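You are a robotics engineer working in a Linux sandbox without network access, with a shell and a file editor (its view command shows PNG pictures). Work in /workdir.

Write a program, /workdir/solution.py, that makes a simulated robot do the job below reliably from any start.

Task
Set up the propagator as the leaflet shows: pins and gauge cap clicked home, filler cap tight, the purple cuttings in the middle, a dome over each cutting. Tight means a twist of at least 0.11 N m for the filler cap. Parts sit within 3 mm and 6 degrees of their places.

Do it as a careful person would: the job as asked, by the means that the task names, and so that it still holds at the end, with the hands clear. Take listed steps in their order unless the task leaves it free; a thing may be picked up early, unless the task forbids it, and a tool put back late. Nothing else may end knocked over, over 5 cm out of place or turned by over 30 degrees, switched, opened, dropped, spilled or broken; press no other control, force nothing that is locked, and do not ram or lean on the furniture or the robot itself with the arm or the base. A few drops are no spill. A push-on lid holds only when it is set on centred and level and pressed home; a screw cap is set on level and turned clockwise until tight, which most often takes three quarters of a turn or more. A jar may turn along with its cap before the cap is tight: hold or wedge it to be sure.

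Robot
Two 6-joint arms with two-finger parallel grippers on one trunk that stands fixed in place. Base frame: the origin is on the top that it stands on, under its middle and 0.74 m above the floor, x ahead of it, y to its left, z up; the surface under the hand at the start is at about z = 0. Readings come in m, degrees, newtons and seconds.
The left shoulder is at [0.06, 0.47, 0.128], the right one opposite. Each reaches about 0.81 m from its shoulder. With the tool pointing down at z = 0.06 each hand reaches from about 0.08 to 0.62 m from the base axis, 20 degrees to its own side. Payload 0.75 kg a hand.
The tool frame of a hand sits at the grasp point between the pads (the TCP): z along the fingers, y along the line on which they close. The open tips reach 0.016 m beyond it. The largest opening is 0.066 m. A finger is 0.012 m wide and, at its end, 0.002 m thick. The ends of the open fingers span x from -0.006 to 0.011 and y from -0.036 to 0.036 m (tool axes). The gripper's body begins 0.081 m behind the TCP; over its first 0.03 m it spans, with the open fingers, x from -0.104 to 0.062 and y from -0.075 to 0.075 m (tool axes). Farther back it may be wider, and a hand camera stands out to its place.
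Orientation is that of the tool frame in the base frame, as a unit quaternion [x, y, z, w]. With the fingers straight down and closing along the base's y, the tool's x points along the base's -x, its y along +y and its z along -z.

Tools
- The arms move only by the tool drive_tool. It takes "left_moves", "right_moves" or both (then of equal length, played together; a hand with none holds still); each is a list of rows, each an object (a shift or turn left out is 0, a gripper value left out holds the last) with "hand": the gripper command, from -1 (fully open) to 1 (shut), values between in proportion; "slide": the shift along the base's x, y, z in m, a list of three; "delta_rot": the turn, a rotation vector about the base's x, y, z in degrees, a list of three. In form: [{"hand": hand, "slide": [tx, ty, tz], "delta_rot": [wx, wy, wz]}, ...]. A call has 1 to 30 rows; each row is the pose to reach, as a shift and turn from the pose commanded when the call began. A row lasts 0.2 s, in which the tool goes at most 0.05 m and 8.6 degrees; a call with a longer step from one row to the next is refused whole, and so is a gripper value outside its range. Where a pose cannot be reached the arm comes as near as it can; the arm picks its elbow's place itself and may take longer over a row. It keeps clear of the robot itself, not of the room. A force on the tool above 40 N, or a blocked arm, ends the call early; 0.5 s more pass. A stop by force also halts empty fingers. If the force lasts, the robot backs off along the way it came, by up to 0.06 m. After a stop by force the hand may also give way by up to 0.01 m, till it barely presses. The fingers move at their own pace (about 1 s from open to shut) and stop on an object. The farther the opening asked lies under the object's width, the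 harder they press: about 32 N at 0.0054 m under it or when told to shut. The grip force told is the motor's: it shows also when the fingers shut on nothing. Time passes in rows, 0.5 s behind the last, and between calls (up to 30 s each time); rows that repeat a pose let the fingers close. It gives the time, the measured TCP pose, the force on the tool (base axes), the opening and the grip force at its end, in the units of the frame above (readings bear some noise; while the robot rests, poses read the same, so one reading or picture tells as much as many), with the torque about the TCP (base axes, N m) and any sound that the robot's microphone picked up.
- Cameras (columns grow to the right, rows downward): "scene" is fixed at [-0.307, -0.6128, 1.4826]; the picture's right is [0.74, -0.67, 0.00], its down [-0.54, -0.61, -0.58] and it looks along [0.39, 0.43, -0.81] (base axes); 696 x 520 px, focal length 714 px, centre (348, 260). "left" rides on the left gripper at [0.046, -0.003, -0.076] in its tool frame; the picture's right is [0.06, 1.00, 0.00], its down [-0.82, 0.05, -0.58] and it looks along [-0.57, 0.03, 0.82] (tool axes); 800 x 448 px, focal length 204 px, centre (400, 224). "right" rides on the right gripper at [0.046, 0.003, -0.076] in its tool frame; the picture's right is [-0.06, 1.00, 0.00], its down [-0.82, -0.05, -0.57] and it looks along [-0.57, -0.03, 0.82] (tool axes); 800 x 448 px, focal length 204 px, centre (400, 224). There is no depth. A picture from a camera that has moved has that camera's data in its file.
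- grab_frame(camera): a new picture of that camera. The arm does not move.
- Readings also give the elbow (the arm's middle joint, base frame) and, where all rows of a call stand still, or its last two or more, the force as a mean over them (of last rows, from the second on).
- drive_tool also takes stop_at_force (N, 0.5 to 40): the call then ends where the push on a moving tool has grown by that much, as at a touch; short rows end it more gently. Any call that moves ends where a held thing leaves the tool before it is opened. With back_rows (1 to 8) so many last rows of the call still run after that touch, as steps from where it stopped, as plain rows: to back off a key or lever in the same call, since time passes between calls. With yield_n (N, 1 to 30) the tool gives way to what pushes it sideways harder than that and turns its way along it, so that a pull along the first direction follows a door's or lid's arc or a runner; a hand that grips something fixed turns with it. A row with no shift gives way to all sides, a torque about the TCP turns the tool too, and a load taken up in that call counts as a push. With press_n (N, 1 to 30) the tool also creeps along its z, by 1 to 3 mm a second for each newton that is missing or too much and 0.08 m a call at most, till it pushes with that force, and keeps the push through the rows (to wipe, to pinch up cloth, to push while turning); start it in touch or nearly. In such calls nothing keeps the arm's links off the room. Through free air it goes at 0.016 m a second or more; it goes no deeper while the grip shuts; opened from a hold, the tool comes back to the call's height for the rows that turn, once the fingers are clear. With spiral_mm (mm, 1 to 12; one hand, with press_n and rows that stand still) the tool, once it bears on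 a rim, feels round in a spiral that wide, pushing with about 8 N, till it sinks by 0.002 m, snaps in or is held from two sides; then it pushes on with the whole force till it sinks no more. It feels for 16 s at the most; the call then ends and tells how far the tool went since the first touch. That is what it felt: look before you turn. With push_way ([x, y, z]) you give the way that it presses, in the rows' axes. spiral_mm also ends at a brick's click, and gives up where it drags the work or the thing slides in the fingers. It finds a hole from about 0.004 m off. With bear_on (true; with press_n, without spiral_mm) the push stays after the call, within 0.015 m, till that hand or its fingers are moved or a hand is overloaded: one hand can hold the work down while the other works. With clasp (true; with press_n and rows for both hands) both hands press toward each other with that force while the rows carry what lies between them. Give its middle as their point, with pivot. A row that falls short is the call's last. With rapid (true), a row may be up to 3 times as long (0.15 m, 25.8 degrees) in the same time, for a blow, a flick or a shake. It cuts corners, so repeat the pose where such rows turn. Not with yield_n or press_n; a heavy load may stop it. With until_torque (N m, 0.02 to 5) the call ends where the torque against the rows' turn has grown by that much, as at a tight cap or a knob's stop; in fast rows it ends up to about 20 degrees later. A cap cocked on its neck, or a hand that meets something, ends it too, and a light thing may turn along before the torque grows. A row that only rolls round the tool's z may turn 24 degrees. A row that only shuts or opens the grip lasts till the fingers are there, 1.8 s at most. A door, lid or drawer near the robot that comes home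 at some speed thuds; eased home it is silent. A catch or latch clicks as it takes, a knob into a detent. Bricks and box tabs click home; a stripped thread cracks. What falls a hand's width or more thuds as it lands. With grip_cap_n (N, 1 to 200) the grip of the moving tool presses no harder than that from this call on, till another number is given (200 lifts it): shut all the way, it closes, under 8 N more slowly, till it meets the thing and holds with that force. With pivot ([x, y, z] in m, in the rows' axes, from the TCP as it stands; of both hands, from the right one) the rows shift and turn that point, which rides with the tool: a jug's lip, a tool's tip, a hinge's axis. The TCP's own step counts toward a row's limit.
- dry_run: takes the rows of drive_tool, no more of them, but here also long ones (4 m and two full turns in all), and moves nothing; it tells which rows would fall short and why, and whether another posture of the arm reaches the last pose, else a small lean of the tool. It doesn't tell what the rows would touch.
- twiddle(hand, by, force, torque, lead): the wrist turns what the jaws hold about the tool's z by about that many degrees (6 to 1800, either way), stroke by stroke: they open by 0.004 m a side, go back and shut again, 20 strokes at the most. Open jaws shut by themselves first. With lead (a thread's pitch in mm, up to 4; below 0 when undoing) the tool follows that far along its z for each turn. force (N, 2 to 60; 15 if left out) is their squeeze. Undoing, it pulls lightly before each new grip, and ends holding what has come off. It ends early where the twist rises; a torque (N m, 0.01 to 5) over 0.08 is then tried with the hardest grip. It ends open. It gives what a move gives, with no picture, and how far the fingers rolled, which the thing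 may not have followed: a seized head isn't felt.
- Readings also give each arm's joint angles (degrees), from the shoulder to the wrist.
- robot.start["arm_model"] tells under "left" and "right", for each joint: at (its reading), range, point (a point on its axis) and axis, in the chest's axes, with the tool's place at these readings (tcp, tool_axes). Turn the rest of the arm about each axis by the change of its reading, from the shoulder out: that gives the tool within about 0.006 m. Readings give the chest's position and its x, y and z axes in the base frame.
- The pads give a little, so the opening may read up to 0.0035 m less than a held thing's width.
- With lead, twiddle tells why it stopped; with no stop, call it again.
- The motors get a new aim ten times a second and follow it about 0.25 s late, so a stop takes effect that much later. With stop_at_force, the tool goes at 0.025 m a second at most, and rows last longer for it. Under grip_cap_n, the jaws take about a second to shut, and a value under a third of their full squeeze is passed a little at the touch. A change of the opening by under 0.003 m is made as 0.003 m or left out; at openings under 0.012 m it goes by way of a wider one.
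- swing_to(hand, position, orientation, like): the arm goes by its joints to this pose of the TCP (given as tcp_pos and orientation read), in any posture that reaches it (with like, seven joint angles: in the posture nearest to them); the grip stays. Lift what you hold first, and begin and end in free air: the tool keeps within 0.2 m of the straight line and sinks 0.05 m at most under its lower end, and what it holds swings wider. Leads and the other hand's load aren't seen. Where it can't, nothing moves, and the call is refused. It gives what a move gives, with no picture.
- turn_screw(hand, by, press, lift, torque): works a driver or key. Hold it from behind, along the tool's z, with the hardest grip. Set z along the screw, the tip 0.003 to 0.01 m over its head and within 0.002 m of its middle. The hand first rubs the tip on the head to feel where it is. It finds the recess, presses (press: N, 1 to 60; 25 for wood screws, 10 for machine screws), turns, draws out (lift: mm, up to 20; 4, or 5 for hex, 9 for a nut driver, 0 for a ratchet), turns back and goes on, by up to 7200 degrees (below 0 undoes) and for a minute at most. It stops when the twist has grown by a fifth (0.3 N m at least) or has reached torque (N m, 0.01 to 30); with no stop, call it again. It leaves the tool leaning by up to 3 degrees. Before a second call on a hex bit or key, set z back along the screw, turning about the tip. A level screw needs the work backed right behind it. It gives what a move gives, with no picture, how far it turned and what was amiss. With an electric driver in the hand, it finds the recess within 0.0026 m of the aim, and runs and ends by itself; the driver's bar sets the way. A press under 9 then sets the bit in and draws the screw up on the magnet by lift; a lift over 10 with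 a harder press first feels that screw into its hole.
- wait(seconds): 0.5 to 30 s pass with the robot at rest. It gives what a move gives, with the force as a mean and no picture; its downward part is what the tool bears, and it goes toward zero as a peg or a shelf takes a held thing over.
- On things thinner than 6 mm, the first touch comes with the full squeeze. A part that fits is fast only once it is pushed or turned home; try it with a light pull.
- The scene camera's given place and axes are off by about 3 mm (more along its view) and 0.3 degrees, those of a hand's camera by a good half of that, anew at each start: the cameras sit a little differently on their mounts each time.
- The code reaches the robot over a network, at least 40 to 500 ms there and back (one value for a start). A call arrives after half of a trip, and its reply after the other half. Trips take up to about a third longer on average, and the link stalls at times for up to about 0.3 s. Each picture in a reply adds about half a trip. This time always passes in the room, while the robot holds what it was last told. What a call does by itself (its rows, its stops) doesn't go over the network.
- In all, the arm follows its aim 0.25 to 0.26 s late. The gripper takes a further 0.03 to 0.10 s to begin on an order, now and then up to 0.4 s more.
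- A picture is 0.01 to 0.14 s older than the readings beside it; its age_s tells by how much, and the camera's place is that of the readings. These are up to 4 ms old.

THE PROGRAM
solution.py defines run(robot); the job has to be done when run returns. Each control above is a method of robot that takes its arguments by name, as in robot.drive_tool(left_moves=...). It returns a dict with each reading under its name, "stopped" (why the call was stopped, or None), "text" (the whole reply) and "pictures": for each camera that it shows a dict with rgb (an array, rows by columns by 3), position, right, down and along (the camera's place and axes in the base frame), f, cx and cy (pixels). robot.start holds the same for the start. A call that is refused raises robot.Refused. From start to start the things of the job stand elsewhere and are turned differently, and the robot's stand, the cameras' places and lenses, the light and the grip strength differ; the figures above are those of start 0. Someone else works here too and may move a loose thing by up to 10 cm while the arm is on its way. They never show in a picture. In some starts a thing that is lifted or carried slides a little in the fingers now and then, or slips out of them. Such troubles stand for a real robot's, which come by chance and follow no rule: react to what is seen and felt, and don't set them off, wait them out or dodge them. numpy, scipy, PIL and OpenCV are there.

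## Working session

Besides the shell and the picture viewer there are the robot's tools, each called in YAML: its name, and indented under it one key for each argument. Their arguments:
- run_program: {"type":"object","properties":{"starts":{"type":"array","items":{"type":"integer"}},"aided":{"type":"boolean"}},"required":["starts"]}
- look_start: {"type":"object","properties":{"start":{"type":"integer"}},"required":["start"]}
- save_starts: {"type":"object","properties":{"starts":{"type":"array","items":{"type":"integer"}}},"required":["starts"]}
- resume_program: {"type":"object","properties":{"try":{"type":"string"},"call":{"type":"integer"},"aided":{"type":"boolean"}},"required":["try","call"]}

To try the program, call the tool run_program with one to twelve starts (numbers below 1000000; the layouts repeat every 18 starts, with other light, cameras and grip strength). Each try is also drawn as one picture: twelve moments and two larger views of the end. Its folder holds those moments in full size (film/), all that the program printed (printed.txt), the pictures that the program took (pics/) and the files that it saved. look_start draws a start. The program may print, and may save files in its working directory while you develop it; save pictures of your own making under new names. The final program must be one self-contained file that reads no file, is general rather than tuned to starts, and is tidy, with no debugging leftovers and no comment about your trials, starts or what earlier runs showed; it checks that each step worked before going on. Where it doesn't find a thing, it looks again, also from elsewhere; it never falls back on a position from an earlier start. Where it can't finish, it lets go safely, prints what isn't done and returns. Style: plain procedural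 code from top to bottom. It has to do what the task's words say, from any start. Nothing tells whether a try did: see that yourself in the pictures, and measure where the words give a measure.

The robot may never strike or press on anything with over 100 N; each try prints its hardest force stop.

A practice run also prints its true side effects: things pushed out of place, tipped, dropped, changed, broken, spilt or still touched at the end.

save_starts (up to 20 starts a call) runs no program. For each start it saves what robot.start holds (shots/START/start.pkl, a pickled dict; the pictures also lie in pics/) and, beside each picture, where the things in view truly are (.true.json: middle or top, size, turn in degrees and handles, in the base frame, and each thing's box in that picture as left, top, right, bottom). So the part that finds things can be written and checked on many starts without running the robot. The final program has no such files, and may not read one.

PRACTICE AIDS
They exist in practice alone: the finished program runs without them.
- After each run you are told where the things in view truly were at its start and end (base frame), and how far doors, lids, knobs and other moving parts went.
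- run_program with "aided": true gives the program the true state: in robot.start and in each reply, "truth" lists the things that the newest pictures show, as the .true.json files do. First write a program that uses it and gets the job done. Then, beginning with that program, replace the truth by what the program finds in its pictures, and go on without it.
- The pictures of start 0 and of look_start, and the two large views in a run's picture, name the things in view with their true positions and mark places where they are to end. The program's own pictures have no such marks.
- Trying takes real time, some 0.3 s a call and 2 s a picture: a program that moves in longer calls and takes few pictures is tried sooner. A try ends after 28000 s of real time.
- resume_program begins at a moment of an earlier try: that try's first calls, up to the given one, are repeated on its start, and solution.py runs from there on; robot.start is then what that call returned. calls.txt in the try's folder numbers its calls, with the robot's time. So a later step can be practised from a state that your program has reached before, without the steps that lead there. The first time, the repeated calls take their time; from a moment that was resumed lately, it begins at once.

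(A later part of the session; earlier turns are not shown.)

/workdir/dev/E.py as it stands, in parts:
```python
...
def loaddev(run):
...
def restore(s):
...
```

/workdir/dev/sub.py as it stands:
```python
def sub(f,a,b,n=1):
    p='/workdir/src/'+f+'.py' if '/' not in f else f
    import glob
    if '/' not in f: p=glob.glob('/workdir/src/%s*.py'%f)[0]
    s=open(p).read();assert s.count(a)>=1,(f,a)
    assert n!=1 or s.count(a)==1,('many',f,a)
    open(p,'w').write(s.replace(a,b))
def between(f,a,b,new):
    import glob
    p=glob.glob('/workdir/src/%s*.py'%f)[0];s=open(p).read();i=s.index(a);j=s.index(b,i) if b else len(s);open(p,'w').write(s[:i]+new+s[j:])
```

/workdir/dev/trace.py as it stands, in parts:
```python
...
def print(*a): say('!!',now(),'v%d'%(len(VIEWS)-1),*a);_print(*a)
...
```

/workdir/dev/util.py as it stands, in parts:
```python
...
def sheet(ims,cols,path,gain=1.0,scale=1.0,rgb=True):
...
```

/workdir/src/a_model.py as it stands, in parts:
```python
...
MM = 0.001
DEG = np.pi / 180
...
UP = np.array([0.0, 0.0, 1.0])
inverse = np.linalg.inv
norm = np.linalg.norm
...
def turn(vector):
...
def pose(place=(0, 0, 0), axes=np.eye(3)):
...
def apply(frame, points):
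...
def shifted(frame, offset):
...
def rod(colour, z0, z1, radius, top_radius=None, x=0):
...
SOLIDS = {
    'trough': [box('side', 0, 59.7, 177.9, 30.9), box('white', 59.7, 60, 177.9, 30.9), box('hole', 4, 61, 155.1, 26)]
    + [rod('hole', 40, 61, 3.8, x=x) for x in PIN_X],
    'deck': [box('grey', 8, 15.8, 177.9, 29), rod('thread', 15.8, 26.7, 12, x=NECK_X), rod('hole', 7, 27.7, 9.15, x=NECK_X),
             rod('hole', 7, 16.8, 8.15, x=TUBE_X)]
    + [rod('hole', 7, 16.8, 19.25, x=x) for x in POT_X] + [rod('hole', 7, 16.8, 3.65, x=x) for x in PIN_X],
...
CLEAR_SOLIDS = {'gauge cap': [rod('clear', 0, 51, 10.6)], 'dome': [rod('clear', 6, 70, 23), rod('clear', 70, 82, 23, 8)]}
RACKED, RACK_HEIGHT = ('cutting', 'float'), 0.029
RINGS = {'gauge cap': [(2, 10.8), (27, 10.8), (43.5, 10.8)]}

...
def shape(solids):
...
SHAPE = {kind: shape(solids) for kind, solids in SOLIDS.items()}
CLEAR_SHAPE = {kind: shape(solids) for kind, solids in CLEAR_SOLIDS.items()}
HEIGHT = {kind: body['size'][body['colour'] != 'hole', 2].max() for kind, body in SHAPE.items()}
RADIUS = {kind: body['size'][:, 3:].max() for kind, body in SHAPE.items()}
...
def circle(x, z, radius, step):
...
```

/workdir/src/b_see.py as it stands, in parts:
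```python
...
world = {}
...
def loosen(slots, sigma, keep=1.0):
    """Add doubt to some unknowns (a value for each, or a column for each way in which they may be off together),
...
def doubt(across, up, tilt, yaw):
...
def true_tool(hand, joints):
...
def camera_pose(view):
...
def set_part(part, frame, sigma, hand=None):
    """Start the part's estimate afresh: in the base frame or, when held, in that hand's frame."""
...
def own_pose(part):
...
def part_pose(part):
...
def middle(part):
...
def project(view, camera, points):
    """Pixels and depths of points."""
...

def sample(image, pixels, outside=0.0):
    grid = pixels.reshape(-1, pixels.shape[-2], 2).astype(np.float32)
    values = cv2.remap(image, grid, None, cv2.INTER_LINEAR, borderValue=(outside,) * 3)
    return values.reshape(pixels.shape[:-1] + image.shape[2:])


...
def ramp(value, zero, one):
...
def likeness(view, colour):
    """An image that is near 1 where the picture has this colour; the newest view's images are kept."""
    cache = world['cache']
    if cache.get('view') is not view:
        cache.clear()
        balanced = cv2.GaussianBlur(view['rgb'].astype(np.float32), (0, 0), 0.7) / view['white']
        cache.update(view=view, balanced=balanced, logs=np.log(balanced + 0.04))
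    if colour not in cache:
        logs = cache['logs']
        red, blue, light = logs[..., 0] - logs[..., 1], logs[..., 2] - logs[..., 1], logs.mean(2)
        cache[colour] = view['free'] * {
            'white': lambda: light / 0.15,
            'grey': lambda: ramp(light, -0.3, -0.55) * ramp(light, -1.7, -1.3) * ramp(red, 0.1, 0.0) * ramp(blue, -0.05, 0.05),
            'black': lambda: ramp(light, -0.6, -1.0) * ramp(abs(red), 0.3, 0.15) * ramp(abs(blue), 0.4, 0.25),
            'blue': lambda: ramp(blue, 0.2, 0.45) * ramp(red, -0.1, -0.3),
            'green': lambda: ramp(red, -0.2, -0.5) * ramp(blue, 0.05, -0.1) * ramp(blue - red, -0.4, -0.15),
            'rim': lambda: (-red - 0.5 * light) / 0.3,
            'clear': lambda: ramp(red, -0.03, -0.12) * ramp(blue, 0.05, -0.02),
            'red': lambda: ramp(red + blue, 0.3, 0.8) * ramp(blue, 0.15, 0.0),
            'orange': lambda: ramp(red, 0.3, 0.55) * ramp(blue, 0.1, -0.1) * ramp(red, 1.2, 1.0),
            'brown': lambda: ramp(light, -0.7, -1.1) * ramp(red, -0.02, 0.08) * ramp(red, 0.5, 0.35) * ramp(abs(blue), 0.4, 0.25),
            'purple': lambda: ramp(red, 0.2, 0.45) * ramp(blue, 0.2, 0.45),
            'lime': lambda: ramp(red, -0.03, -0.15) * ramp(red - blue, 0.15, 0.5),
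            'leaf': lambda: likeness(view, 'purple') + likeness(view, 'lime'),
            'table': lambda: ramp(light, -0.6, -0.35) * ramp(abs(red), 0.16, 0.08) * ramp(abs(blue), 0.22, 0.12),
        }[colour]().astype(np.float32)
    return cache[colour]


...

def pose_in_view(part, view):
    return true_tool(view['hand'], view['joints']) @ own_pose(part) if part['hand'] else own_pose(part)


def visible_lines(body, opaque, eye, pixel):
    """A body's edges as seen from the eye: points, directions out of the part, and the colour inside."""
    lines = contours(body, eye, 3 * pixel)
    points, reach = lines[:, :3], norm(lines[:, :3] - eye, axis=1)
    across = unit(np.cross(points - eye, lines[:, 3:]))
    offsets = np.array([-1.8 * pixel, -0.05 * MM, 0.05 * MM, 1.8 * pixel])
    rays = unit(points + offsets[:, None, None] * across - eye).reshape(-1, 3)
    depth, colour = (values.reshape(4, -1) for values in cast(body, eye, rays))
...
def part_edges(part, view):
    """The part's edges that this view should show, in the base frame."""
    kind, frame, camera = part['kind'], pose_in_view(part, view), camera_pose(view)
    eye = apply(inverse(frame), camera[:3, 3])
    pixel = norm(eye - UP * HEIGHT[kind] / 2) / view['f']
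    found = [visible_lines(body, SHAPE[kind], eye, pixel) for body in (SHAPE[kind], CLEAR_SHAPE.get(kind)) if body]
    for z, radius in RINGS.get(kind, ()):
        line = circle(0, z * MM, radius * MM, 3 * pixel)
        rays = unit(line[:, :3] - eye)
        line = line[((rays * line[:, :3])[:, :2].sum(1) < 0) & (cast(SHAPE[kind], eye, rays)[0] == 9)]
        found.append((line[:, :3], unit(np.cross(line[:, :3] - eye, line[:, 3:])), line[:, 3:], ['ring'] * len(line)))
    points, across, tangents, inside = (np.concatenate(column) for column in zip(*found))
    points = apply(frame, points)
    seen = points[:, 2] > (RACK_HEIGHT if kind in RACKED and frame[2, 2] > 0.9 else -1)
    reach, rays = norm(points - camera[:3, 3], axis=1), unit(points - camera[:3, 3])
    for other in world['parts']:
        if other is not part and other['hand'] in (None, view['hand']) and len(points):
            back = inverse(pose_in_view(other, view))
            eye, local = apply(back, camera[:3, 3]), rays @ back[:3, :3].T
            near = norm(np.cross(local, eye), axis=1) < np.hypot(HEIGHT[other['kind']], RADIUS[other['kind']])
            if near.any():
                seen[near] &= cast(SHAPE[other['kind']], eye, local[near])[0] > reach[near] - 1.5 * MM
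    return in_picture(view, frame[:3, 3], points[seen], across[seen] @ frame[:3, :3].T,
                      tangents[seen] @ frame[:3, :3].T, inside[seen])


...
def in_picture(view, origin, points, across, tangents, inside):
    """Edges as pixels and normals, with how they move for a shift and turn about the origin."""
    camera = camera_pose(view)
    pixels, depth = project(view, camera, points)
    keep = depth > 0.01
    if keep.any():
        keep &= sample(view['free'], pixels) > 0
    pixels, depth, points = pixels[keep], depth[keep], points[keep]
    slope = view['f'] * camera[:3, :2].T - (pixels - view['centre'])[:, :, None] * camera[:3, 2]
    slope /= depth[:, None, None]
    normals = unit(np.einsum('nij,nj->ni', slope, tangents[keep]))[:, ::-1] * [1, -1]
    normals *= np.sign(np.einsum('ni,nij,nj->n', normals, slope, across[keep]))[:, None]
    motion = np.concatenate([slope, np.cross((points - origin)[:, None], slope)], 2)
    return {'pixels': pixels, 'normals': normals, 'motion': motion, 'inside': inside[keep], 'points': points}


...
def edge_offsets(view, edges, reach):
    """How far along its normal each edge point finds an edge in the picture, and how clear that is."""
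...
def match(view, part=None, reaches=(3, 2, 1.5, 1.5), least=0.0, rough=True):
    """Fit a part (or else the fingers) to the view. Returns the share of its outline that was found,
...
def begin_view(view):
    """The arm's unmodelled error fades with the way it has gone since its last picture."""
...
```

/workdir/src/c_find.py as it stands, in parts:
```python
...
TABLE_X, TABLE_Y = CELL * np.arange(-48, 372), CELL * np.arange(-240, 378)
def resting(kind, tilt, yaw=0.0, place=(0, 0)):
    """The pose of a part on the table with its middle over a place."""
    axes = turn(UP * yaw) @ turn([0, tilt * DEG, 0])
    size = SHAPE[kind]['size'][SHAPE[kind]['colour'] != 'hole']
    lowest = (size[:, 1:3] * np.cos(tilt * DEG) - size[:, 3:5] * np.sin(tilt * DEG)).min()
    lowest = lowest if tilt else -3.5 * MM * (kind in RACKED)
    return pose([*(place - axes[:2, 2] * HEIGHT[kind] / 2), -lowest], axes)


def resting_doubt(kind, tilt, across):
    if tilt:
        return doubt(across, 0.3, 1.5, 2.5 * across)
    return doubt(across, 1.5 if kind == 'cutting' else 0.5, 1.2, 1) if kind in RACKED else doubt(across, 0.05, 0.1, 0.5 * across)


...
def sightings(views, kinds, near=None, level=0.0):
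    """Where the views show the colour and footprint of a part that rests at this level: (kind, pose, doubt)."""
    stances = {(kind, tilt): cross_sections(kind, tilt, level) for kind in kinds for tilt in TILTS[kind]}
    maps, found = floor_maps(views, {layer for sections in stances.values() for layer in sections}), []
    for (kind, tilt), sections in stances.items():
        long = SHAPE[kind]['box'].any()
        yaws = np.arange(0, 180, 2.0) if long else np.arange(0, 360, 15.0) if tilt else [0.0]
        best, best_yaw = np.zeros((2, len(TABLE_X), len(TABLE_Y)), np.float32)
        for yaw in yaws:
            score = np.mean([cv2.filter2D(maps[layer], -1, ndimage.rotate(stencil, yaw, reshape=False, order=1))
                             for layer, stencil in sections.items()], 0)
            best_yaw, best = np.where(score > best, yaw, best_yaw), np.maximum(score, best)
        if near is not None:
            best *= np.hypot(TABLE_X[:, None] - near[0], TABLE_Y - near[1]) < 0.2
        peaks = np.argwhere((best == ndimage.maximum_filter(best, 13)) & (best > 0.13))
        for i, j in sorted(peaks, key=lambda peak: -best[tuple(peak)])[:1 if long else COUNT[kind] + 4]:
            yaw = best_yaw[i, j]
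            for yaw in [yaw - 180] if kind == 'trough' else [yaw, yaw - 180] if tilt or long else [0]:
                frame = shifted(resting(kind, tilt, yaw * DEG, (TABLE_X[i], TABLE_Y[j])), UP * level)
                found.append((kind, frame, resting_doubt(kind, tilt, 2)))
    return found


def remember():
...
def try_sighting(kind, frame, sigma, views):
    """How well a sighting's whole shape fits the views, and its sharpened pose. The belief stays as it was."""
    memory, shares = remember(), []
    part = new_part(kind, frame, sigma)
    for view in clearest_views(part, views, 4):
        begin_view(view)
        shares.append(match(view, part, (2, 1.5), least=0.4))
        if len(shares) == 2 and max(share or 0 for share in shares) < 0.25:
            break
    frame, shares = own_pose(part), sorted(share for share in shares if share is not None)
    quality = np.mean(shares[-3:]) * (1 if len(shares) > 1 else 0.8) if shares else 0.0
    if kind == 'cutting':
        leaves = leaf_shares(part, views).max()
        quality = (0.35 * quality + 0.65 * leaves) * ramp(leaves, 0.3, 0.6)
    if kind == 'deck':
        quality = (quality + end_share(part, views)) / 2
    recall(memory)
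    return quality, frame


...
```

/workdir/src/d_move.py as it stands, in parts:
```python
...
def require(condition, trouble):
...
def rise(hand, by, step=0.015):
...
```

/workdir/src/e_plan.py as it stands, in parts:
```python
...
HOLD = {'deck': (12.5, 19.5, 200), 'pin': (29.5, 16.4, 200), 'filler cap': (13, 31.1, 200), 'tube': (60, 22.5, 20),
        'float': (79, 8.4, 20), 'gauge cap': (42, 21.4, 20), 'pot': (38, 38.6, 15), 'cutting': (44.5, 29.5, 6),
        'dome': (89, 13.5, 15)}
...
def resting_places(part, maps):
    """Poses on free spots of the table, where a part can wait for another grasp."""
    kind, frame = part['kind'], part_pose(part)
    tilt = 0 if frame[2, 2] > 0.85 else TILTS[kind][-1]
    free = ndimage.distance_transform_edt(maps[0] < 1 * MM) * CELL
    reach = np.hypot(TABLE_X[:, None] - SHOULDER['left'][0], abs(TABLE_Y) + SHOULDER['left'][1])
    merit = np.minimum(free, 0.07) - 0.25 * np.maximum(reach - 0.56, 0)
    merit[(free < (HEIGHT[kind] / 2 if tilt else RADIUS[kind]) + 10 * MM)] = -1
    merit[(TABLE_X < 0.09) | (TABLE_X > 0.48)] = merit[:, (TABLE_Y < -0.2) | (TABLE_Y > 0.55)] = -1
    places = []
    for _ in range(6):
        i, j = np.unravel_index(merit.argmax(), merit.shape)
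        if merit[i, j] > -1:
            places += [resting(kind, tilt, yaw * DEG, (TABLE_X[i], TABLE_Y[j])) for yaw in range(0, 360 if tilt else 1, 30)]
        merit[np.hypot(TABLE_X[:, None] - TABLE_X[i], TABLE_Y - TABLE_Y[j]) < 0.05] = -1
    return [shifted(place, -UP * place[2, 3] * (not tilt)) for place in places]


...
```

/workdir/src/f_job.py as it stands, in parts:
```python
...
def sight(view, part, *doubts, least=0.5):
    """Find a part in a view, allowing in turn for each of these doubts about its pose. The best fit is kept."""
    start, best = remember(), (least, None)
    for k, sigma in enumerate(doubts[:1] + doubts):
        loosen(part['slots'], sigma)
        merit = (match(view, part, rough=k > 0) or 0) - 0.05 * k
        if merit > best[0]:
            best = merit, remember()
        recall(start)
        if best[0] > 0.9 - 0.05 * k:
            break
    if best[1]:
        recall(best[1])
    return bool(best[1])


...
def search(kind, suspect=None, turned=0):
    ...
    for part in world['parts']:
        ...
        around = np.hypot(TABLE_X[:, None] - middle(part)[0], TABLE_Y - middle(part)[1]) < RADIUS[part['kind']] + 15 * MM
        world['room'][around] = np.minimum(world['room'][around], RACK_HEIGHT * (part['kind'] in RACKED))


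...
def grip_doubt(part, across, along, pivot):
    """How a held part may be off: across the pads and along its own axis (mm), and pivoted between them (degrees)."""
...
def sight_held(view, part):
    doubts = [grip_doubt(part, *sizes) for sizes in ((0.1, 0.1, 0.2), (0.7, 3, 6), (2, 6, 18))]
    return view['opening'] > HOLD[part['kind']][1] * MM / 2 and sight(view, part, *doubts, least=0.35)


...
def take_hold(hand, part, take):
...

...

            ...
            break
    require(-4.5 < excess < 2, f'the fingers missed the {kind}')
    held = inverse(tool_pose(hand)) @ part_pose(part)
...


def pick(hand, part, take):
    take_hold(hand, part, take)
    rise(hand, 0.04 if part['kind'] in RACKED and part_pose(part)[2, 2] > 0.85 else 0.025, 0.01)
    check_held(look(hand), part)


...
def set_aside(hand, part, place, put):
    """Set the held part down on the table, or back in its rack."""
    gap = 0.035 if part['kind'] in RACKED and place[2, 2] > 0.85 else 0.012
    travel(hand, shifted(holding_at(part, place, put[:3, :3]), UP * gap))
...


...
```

View /workdir/v/a.png

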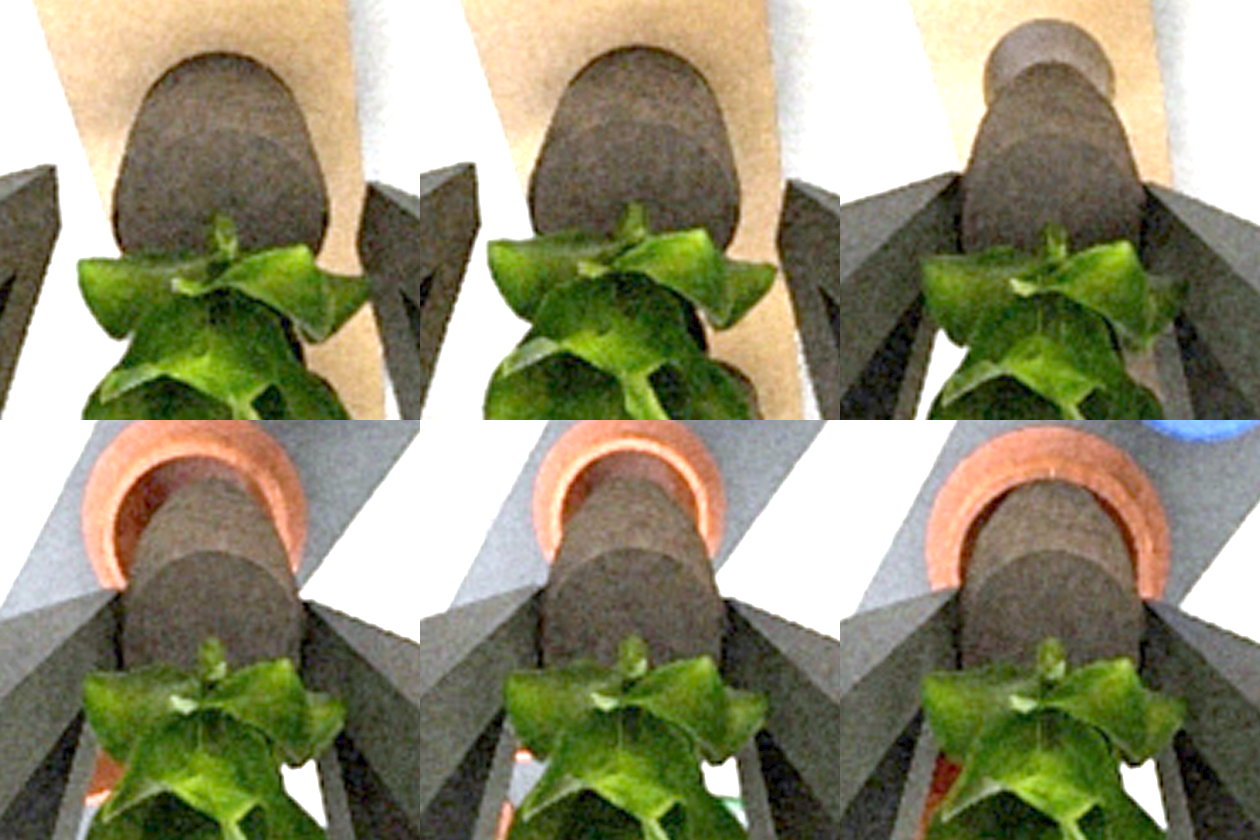

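```bash
cd /workdir/dev && export OPENBLAS_NUM_THREADS=1 && grep -n "RACK" ../src/*.py; python - <<'E'
from sub import *
sub('a_',"RACKED, RACK_HEIGHT = ('cutting', 'float'), 0.029\n","""# What shows of a part that stands in a rack.
RACK_HEIGHT, RACK_FLOOR = 0.029, 0.005
RACKED_SOLIDS = {'cutting': [rod('brown', 23.5, 24, 15.3), rod('brown', 24, 49, 14.4, 14.8), SOLIDS['cutting'][2]],
                 'float': [rod('red', 24, 85, 4.2), SOLIDS['float'][2]]}
""")
sub('a_',"HEIGHT = {kind","RACKED_SHAPE = {kind: shape(solids) for kind, solids in RACKED_SOLIDS.items()}\nHEIGHT = {kind")
sub('b_','''def pose_in_view(part, view):
    return true_tool(view['hand'], view['joints']) @ own_pose(part) if part['hand'] else own_pose(part)
''','''def pose_in_view(part, view):
    """The part's pose when the picture was taken; a cutting's soft plug is squashed by the fingers."""
    if not part['hand']:
        return own_pose(part)
    squash = np.clip(view['opening'] / RADIUS['cutting'] / 2, 0.7, 1) if part['kind'] == 'cutting' else 1
    return true_tool(view['hand'], view['joints']) @ np.diag([1, squash, 1, 1]) @ own_pose(part)


def in_rack(kind, frame):
    return kind in RACKED_SHAPE and frame[2, 2] > 0.9 and abs(frame[2, 3] - RACK_FLOOR) < RACK_FLOOR / 2
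''')
sub('b_','''    found = [visible_lines(body, SHAPE[kind], eye, pixel) for body in (SHAPE[kind], CLEAR_SHAPE.get(kind)) if body]
''','''    opaque = (RACKED_SHAPE if in_rack(kind, frame) else SHAPE)[kind]
    found = [visible_lines(body, opaque, eye, pixel) for body in (opaque, CLEAR_SHAPE.get(kind)) if body]
''')
sub('b_','''    seen = points[:, 2] > (RACK_HEIGHT if kind in RACKED and frame[2, 2] > 0.9 else -1)
''','''    seen = np.ones(len(points), bool)
    if kind == 'cutting' and len(points):
        seen = sample(likeness(view, 'leaf'), project(view, camera, points)[0]) < 0.4
''')
sub('c_','''    lowest = lowest if tilt else -3.5 * MM * (kind in RACKED)
''','')
sub('c_','''    return doubt(across, 1.5 if kind == 'cutting' else 0.5, 1.2, 1) if kind in RACKED else doubt(across, 0.05, 0.1, 0.5 * across)
''','''    return doubt(across, 0.3, 1.2, 1) if kind in RACKED_SHAPE else doubt(across, 0.05, 0.1, 0.5 * across)
''')
sub('c_','''                frame = shifted(resting(kind, tilt, yaw * DEG, (TABLE_X[i], TABLE_Y[j])), UP * level)
                found.append((kind, frame, resting_doubt(kind, tilt, 2)))
''','''                frame = resting(kind, tilt, yaw * DEG, (TABLE_X[i], TABLE_Y[j]))
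                for height in [level] + [RACK_FLOOR] * (kind in RACKED_SHAPE and not tilt):
                    found.append((kind, shifted(frame, UP * height), resting_doubt(kind, tilt, 2)))
''')
sub('e_',"    return [shifted(place, -UP * place[2, 3] * (not tilt)) for place in places]\n","    return places\n")
sub('f_',"RACK_HEIGHT * (part['kind'] in RACKED))","RACK_HEIGHT * in_rack(part['kind'], own_pose(part)))")
sub('f_',"rise(hand, 0.04 if part['kind'] in RACKED and part_pose(part)[2, 2] > 0.85 else 0.025, 0.01)","rise(hand, 0.04 if in_rack(part['kind'], part['origin'][0]) else 0.025, 0.01)")
sub('f_',"gap = 0.035 if part['kind'] in RACKED and place[2, 2] > 0.85 else 0.012","gap = 0.035 if in_rack(part['kind'], place) else 0.012")
sub('f_','''        merit = (match(view, part, rough=k > 0) or 0) - 0.05 * k
''','''        spread = world['cov'][np.ix_(slots, slots)] + 1e-10 * np.eye(6)
        share, change = match(view, part, rough=k > 0) or 0, (world['mean'] - start[0])[slots]
        merit = share - 0.05 * k - 0.01 * max(change @ np.linalg.solve(spread, change) - 9, 0)
''')
sub('f_',"    start, best = remember(), (least, None)\n","    start, best, slots = remember(), (least, None), part['slots']\n")
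sub('f_',"        loosen(part['slots'], sigma)\n","        loosen(slots, sigma)\n")
sub('f_',"(0.7, 3, 6), (2, 6, 18))","(0.7, 2.5, 6), (2, 5, 18))")
sub('f_',"require(-4.5 < excess < 2,","require(-(10 if kind == 'cutting' else 4.5) < excess < 2,")
sub('e_',"(44.5, 29.5, 6)","(44.5, 29.5, 5)")
E
cat > t16.py <<'E'
from E import *
D=loaddev('023');ims=[]
def ov(v,p,r=62,size=315,c=None):
    T=true_tool(v['hand'],v['joints']);u=project(v,camera_pose(v),apply(pose_in_view(p,v),[[0,0,.04]]))[0][0];S=size/2/r
    M=np.array([[S,0,size/2-S*u[0]],[0,S,size/2-S*u[1]]]);im=cv2.warpAffine(v['rgb'],M,(size,size),flags=cv2.INTER_CUBIC)
    im=(255*np.clip(im/v['white']*1.5,0,1)**.7).astype(np.uint8)
    e=part_edges(p,v);off,cl=edge_offsets(v,e,1.5)
    for u,o,k in zip(e['pixels'],off,cl): cv2.circle(im,tuple(np.round((u*S+M[:,2])*16).astype(int)),18,(0,255,0) if k>.5 and abs(o)<1 else (255,0,255),-1,cv2.LINE_AA,4)
    return im
for n in (36,37,48,54):
    v,s,c=D['views'][n];restore(s);T=true_tool(v['hand'],v['joints'])
    p=min([p for p in world['parts'] if p['kind']=='cutting'],key=lambda p:norm(middle(p)[:2]-T[:2,3]))
    F=own_pose(p);set_part(p,pose([*F[:2,3],.005]),doubt(1,.3,1.2,1));print(n,match(v,p),own_pose(p)[:3,3]*1e3,own_pose(p)[:3,2]);ims.append(ov(v,p,35 if n in(36,48) else 62))
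held=inverse(T)@own_pose(p);print(held)
for n in (55,56,57,58):
    v,s,c=D['views'][n];restore(s);p=[p for p in world['parts'] if p['hand']][0]
    held=pose([.0035,0,.0545+.003],turn([np.pi,0,0]));set_part(p,held,np.zeros(6),'left');loosen(p['slots'],grip_doubt(p,.7,2,2))
    print(n,match(v,p),own_pose(p)[:3,3]*1e3,own_pose(p)[:3,2]);ims.append(ov(v,p))
sheet(ims,4,'/workdir/v/a.png')
E
python t16.py
```

```text
../src/a_model.py:147:RACKED, RACK_HEIGHT = ('cutting', 'float'), 0.029
../src/b_see.py:212:    seen = points[:, 2] > (RACK_HEIGHT if kind in RACKED and frame[2, 2] > 0.9 else -1)
../src/c_find.py:19:    lowest = lowest if tilt else -3.5 * MM * (kind in RACKED)
../src/c_find.py:26:    return doubt(across, 1.5 if kind == 'cutting' else 0.5, 1.2, 1) if kind in RACKED else doubt(across, 0.05, 0.1, 0.5 * across)
../src/f_job.py:91:        world['room'][around] = np.minimum(world['room'][around], RACK_HEIGHT * (part['kind'] in RACKED))
../src/f_job.py:188:    rise(hand, 0.04 if part['kind'] in RACKED and part_pose(part)[2, 2] > 0.85 else 0.025, 0.01)
../src/f_job.py:210:    gap = 0.035 if part['kind'] in RACKED and place[2, 2] > 0.85 else 0.012
36 0.6427162581510187 [264.56 428.11   5.01] [-0.03  0.01  1.  ]
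37 0.3605820592304123 [263.31 427.96   4.98] [ 0.03 -0.    1.  ]
48 0.2831242782880568 [263.99 429.58   4.98] [-0.06  0.    1.  ]
54 0.39468088867751433 [263.16 428.57   5.01] [ 0.02 -0.01  1.  ]
[[-0.97  0.26 -0.04  0.  ]
 [ 0.26  0.97 -0.04  0.  ]
 [ 0.02 -0.05 -1.    0.06]
 [ 0.    0.    0.    1.  ]]
55 0.4690608787102321 [ 9.03 -1.22 67.02] [-0.07  0.01 -1.  ]
56 0.7061744861813217 [ 3.62  0.22 55.15] [-0.01 -0.01 -1.  ]
57 0.5917486647322145 [ 3.3  -0.01 57.02] [-0.01  0.01 -1.  ]
58 0.767209993985325 [ 3.12 -0.14 55.86] [-0.  0. -1.]
```

View /workdir/v/a.png

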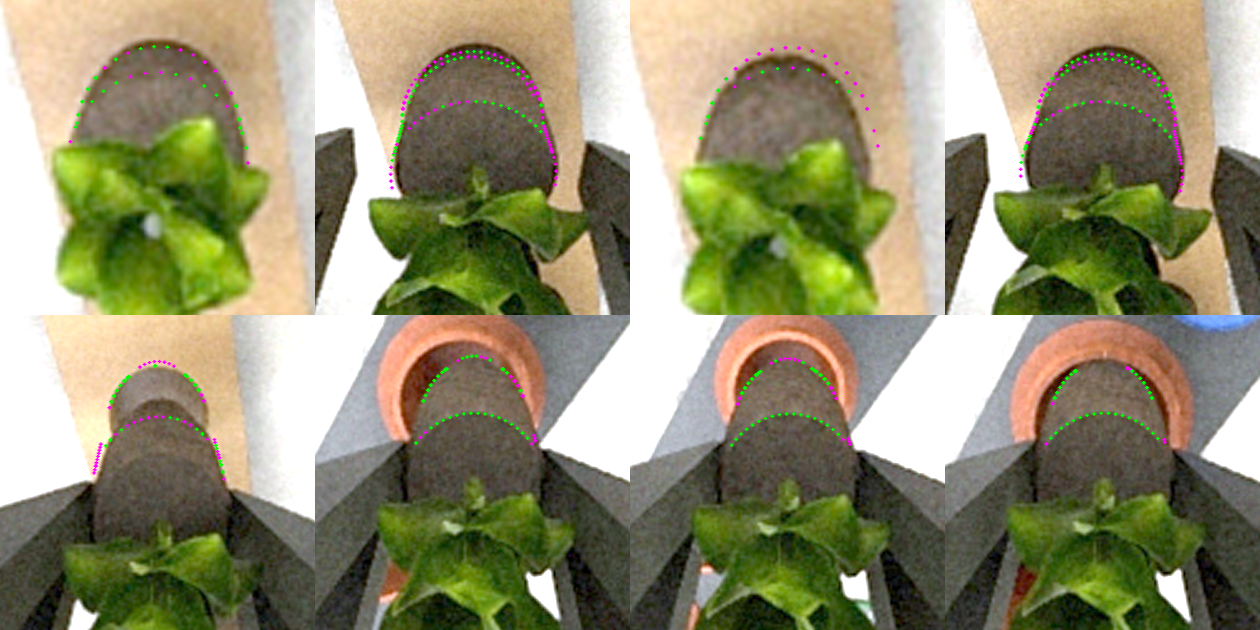

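```bash
cd /workdir/dev && export OPENBLAS_NUM_THREADS=1 && cat > t17.py <<'E'
from E import *
from scipy.optimize import minimize
D=loaddev('023')
NS=(36,37,38,39,40,41,42,43,44,45,46,47,48,53,54)
def setup(x):
    zr,r0,r1,zt=x
    RACKED_SHAPE['cutting']=shape([rod('brown',zr,zt,r0,r1),SOLIDS['cutting'][2]])
def score(x,show=False):
    setup(x);restore(D['views'][52][1] or D['views'][53][1]);tot=[]
    ps=[p for p in world['parts'] if p['kind']=='cutting' and abs(middle(p)[1]-.43)<.01 and middle(p)[0]>.2] if 0 else [p for p in world['parts'] if p['kind']=='cutting' and abs(own_pose(p)[1,3]-.43)<.01]
    for p in ps: set_part(p,pose([*own_pose(p)[:2,3],.005]),doubt(1,.05,.5,1))
    for n in (38,39,40,41,44,45,46,47,48,36,42,53,37,43,54):
        v=D['views'][n][0];begin_view(v)
        for p in ps:
            s=match(v,p,(3,2,1.5),rough=False)
            e=part_edges(p,v)
            if s is not None and len(e['pixels']):
                o,c=edge_offsets(v,e,2);tot.append((c*np.exp(-(o/.7)**2)).mean())
    if show: print(np.round(tot,2))
    return -np.mean(tot)
for x in [(24,14.4,14.8,49),(21,14.4,14.8,49),(18,14.4,14.8,49),(21,13.5,14.8,49),(21,14.4,14.4,49),(21,14,14.8,47),(21,14,14.8,51),(21,14,15.3,49)]: print(x,score(x))
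r=minimize(score,(21,14,14.8,49),method='Nelder-Mead',options=dict(maxfev=70,initial_simplex=np.array([21,14,14.8,49])+np.vstack([np.zeros(4),np.diag([-2,.4,.4,1.5])])));print(r.x,r.fun);score(r.x,True)
E
time python t17.py
```

```text
(24, 14.4, 14.8, 49) -0.4696703907424113
(21, 14.4, 14.8, 49) -0.4447660189089458
(18, 14.4, 14.8, 49) -0.45093758152617364
(21, 13.5, 14.8, 49) -0.4043117975040231
(21, 14.4, 14.4, 49) -0.4091972234015954
(21, 14, 14.8, 47) -0.4359075871676211
(21, 14, 14.8, 51) -0.4032540693184832
(21, 14, 15.3, 49) -0.4192591162785547
[28.43 14.8  14.73 49.35] -0.5063327756538621
[0.6  0.53 0.6  0.68 0.54 0.62 0.43 0.53 0.49 0.57 0.55 0.66 0.56 0.68 0.48 0.55 0.49 0.41 0.52 0.38 0.56 0.35 0.56 0.41 0.35 0.31 0.29]
real	1m25.687s
user	1m19.745s
sys	0m5.304s
```

```bash
cd /workdir/dev && export OPENBLAS_NUM_THREADS=1 && cat > t18.py <<'E'
from E import *
D=loaddev('023');ims=[]
def ov(v,p,size=315):
    u,d=project(v,camera_pose(v),apply(pose_in_view(p,v),[[0,0,.038]]));u=u[0];r=.03*v['f']/d[0];S=size/2/r
    M=np.array([[S,0,size/2-S*u[0]],[0,S,size/2-S*u[1]]]);im=cv2.warpAffine(v['rgb'],M,(size,size),flags=cv2.INTER_CUBIC)
    im=(255*np.clip(im/v['white']*1.3,0,1)**.7).astype(np.uint8)
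    e=part_edges(p,v);off,cl=edge_offsets(v,e,1.5)
    for u,o,k in zip(e['pixels'],off,cl): cv2.circle(im,tuple(np.round((u*S+M[:,2])*16).astype(int)),22,(0,255,0) if k>.5 and abs(o)<1 else (255,0,255),-1,cv2.LINE_AA,4)
    return im
RACKED_SHAPE['cutting']=shape([rod('brown',float(sys.argv[1]),float(sys.argv[4]),float(sys.argv[2]),float(sys.argv[3])),SOLIDS['cutting'][2]])
restore(D['views'][53][1])
ps=[p for p in world['parts'] if p['kind']=='cutting' and abs(own_pose(p)[1,3]-.43)<.01]
for p in ps: set_part(p,pose([*own_pose(p)[:2,3],.005]),doubt(1,.05,.5,1))
for n in (38,39,40,41,36,37):
    v=D['views'][n][0];begin_view(v)
    for p in ps: print(n,match(v,p,(3,2,1.5),rough=False),own_pose(p)[:3,3]*1e3,own_pose(p)[:3,2]);ims.append(ov(v,p))
sheet(ims,4,'/workdir/v/a.png')
E
python t18.py 24 14.8 14.8 49
```

```text
38 0.7989547453657102 [329.59 429.33   5.  ] [-0.  0.  1.]
38 0.7135857771338876 [263.23 428.83   5.  ] [-0.  0.  1.]
39 0.7540459780543772 [329.54 429.07   5.  ] [-0. -0.  1.]
39 0.8087501515651456 [263.18 428.91   5.  ] [0. 0. 1.]
40 0.5704486781855683 [329.54 428.89   5.  ] [-0. -0.  1.]
40 0.6513158374837609 [263.22 428.68   5.01] [0. 0. 1.]
41 0.5091629326275277 [329.58 428.9    5.  ] [-0. -0.  1.]
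41 0.4846363365723054 [263.25 428.68   5.01] [0. 0. 1.]
36 0.6915763469321914 [329.48 428.83   4.99] [-0. -0.  1.]
36 0.4358342055801372 [263.26 428.66   5.01] [-0.  0.  1.]
37 None [329.51 428.85   4.99] [-0. -0.  1.]Traceback (most recent call last):
  File "/workdir/dev/t18.py", line 16, in <module>
    for p in ps: print(n,match(v,p,(3,2,1.5),rough=False),own_pose(p)[:3,3]*1e3,own_pose(p)[:3,2]);ims.append(ov(v,p))
                                                                                                              ~~^^^^^
  File "/workdir/dev/t18.py", line 7, in ov
    e=part_edges(p,v);off,cl=edge_offsets(v,e,1.5)
                             ~~~~~~~~~~~~^^^^^^^^^
  File "/workdir/src/b_see.py", line 311, in edge_offsets
    strength = norm(sample(image, pixels + half) - sample(image, pixels - half), axis=2)
                    ~~~~~~^^^^^^^^^^^^^^^^^^^^^^
  File "/workdir/src/b_see.py", line 104, in sample
    grid = pixels.reshape(-1, pixels.shape[-2], 2).astype(np.float32)
           ~~~~~~~~~~~~~~^^^^^^^^^^^^^^^^^^^^^^^^^
ValueError: cannot reshape array of size 0 into shape (0,2)
```

View /workdir/v/a.png

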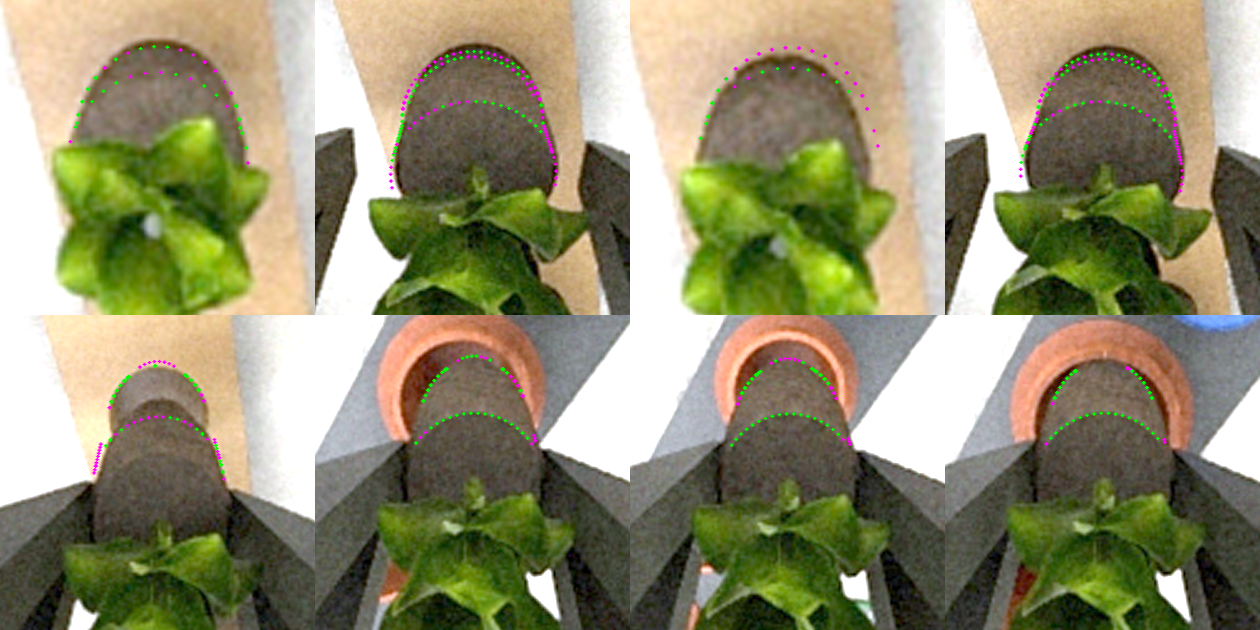

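```bash
cd /workdir/dev && export OPENBLAS_NUM_THREADS=1 && python - <<'E'
from sub import *
sub('b_','''def sample(image, pixels, outside=0.0):
    grid = pixels.reshape(-1, pixels.shape[-2], 2).astype(np.float32)
    values = cv2.remap(image, grid, None, cv2.INTER_LINEAR, borderValue=(outside,) * 3)
    return values.reshape(pixels.shape[:-1] + image.shape[2:])
''','''def sample(image, pixels):
    size = pixels.shape[:-1] + image.shape[2:]
    if not pixels.size:
        return np.zeros(size)
    grid = pixels.reshape(-1, pixels.shape[-2], 2).astype(np.float32)
    return cv2.remap(image, grid, None, cv2.INTER_LINEAR).reshape(size)
''')
sub('b_',"    if kind == 'cutting' and len(points):","    if kind == 'cutting':")
sub('b_','''    keep = depth > 0.01
    if keep.any():
        keep &= sample(view['free'], pixels) > 0
''','''    keep = (depth > 0.01) & (sample(view['free'], pixels) > 0)
''')
E
grep -n "outside" ../src/*.py; python t18.py 24 14.8 14.8 49 | tail -3
```

```text
../src/b_see.py:271:    """For outline points at these pixels: how much more the inside has the part's colour than the outside."""
36 0.4358342055801372 [263.26 428.66   5.01] [-0.  0.  1.]
37 None [329.51 428.85   4.99] [-0. -0.  1.]
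37 0.4078345131467783 [263.39 428.68   5.01] [-0.  0.  1.]
```

View /workdir/v/a.png

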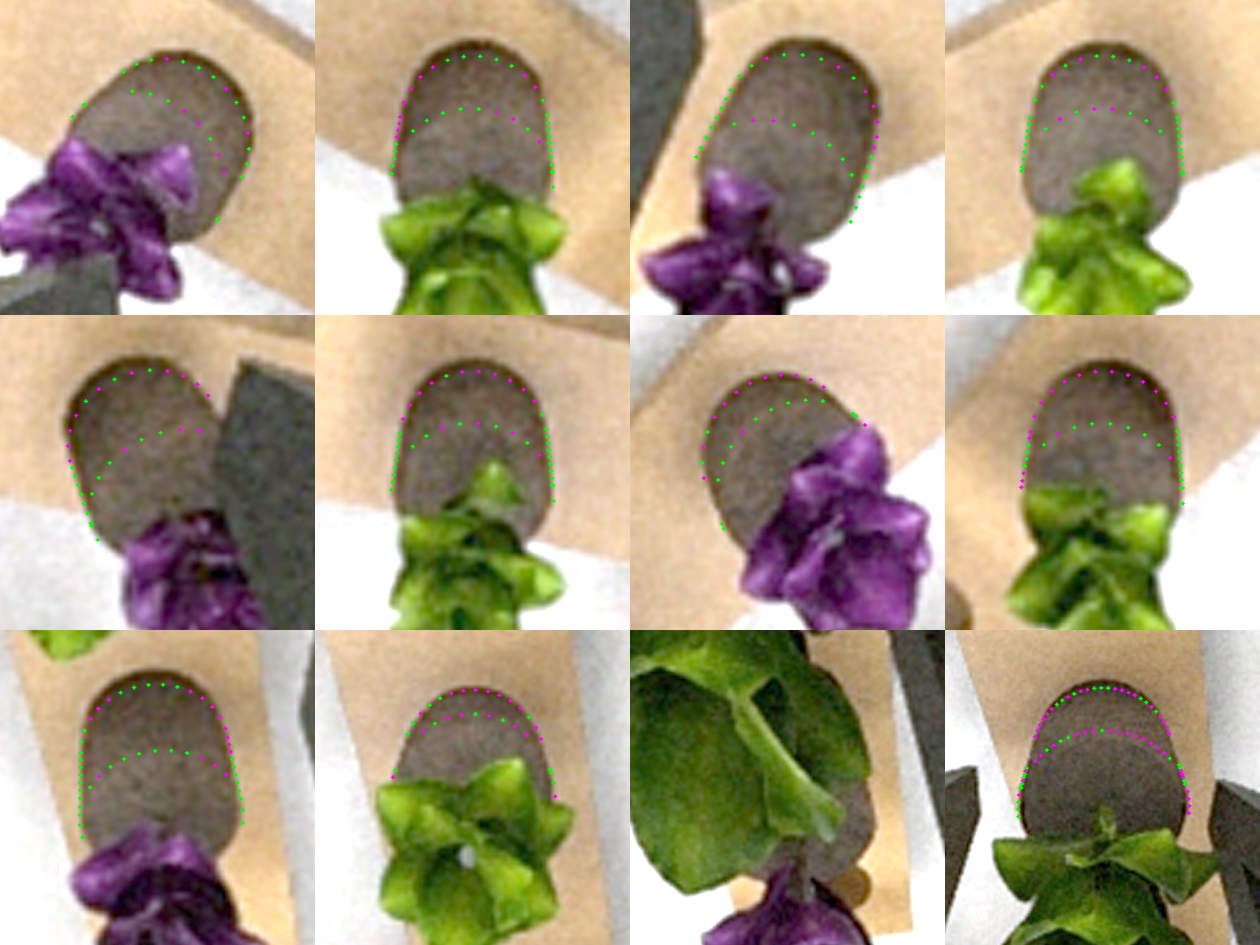

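```bash
cd /workdir/dev && export OPENBLAS_NUM_THREADS=1 && sed -i "s/^    return im$/    return im if not os.environ.get('LK') else np.dstack([(255*np.clip(cv2.warpAffine(likeness(v,'brown'),M,(size,size)),0,1)).astype(np.uint8)]*3)/" t18.py && python t18.py 19.5 14.6 14.7 50 | cut -c1-8 | tr '\n' ' '; cp ../v/a.png ../v/b.png; LK=1 python t18.py 19.5 14.6 14.7 50 >/dev/null; python -c "
import cv2,numpy as np
a=cv2.imread('/workdir/v/b.png');b=cv2.imread('/workdir/v/a.png');cv2.imwrite('/workdir/v/a.png',np.hstack([a,cv2.resize(b,(420,315)).repeat(1,0)[:0].reshape(0,420,3) if 0 else np.vstack([cv2.resize(b,(420,315)),np.zeros((630,420,3),np.uint8)])]))"
```

```text
38 0.606 38 0.485 39 0.634 39 0.750 40 0.354 40 0.570 41 0.443 41 0.469 36 0.592 36 0.511 37 None  37 0.370 
```

View /workdir/v/a.png

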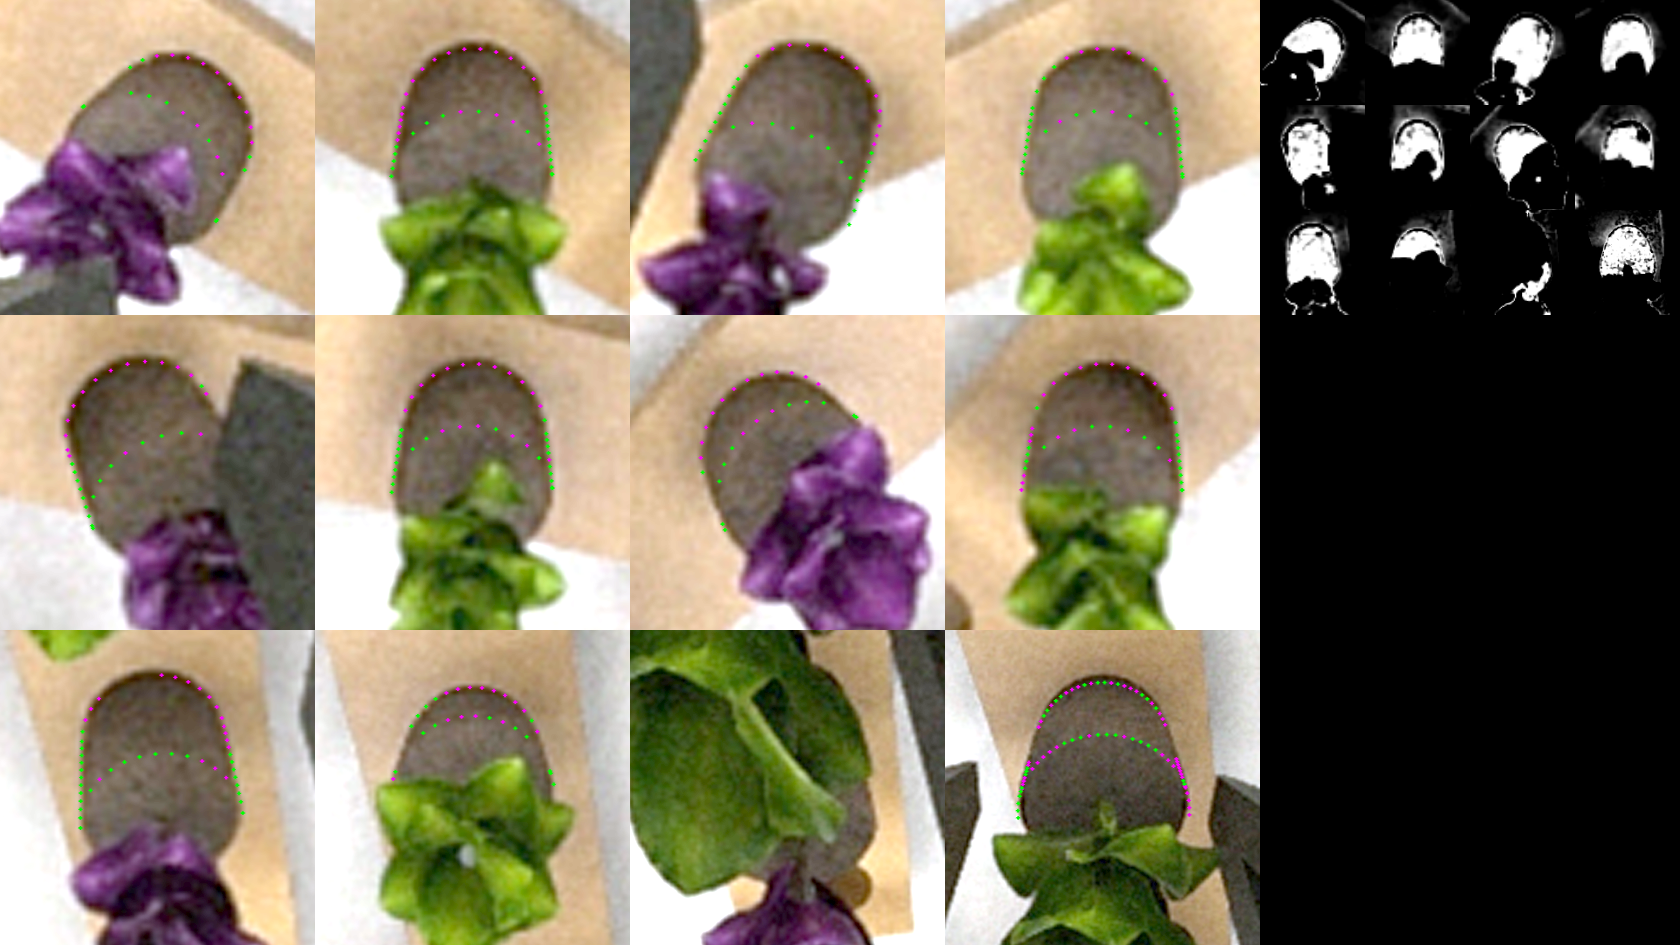

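```bash
cd /workdir/dev && export OPENBLAS_NUM_THREADS=1 && cat > t19.py <<'E'
from E import *
D=loaddev('023')
RACKED_SHAPE['cutting']=shape([rod('brown',19.5,50,14.6,14.7),SOLIDS['cutting'][2]])
for n in (38,37,56):
    restore(D['views'][n][1] or D['views'][53][1]);v=D['views'][n][0]
    p=[p for p in world['parts'] if p['kind']=='cutting' and (p['hand'] or abs(own_pose(p)[0,3]-.263)<.01)][0]
    if not p['hand']: set_part(p,pose([.2632,.4287,.005]),doubt(1,.05,.5,1))
    else: set_part(p,pose([.0035,0,.0555],turn([np.pi,0,0])),np.zeros(6),'left')
    e=part_edges(p,v);k=e['pixels'][:,1].argmin();likeness(v,'brown');L=world['cache']['logs']
    x=sample(L,e['pixels'][k]+np.r_[-25,-15,-8,-5:6][:,None]*e['normals'][k])
    print(n);print(np.array([x.mean(1),x[:,0]-x[:,1],x[:,2]-x[:,1]]))
E
python t19.py
```

```text
38
[[-1.7  -1.33 -1.42 -1.56 -1.6  -1.66 -1.7  -1.83 -1.92 -1.46 -0.93 -0.76 -0.78 -0.77]
 [-0.18  0.11  0.19  0.26  0.28  0.27  0.24  0.26  0.34  0.29  0.22  0.2   0.21  0.21]
 [-0.83 -0.2  -0.26 -0.24 -0.23 -0.25 -0.24 -0.31 -0.52 -0.44 -0.3  -0.29 -0.34 -0.37]]
37
[[-1.64 -1.6  -1.72 -1.84 -1.92 -1.93 -2.08 -2.34 -2.1  -1.48 -1.21 -1.14 -1.11 -1.09]
 [ 0.15  0.14  0.12  0.16  0.11  0.06  0.09  0.25  0.34  0.27  0.23  0.22  0.23  0.26]
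 [-0.16 -0.27 -0.36 -0.25 -0.27 -0.2  -0.21 -0.44 -0.55 -0.37 -0.33 -0.37 -0.36 -0.35]]
56
[[-1.72 -1.49 -1.52 -1.58 -1.57 -1.59 -1.64 -1.62 -1.53 -1.44 -1.39 -1.41 -1.43 -1.31]
 [ 0.1   0.09  0.15  0.19  0.19  0.17  0.2   0.27  0.35  0.39  0.42  0.46  0.53  0.57]
 [-0.17 -0.23 -0.17 -0.21 -0.17 -0.15 -0.17 -0.19 -0.17 -0.12 -0.09 -0.1  -0.18 -0.29]]
```

```bash
cd /workdir/dev && export OPENBLAS_NUM_THREADS=1 && python - <<'E'
from sub import *
sub('b_',"ramp(light, -0.7, -1.1) * ramp(red, -0.02, 0.08) * ramp(red, 0.5, 0.35) * ramp(abs(blue), 0.4, 0.25)","ramp(light, -0.75, -1.5) * ramp(red, -0.05, 0.05) * ramp(red, 0.55, 0.38) * ramp(blue, 0.3, 0.15)")
sub('a_',"[rod('brown', 23.5, 24, 15.3), rod('brown', 24, 49, 14.4, 14.8), SOLIDS['cutting'][2]]","[rod('brown', 19, 49.5, 14.6, 14.7), SOLIDS['cutting'][2]]")
E
for a in "19.5 14.6 14.7 50" "18 14.6 14.7 50" "19.5 15.2 14.6 50" "21 15.2 14.6 49.5" "18 14.2 14.7 49.5" "19 14.8 14.5 49.5"; do echo "$a:" $(python t18.py $a | cut -c4-7 | tr '\n' ' '); done
```

```text
19.5 14.6 14.7 50: 0.96 0.96 0.98 0.97 0.98 0.96 0.96 0.96 0.96 0.91 None 0.94
18 14.6 14.7 50: 0.96 0.96 0.98 0.97 0.96 0.96 0.95 0.95 0.96 0.93 None 0.94
19.5 15.2 14.6 50: 0.97 0.97 0.95 0.97 0.97 0.96 0.89 0.92 0.95 0.95 None 0.89
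21 15.2 14.6 49.5: 0.96 0.95 0.95 0.97 0.98 0.96 0.91 0.96 0.96 0.94 None 0.86
18 14.2 14.7 49.5: 0.95 0.96 0.97 0.97 0.98 0.97 0.98 0.98 0.96 0.95 None 0.93
19 14.8 14.5 49.5: 0.97 0.96 0.98 0.98 0.97 0.96 0.95 0.95 0.95 0.96 None 0.94
```

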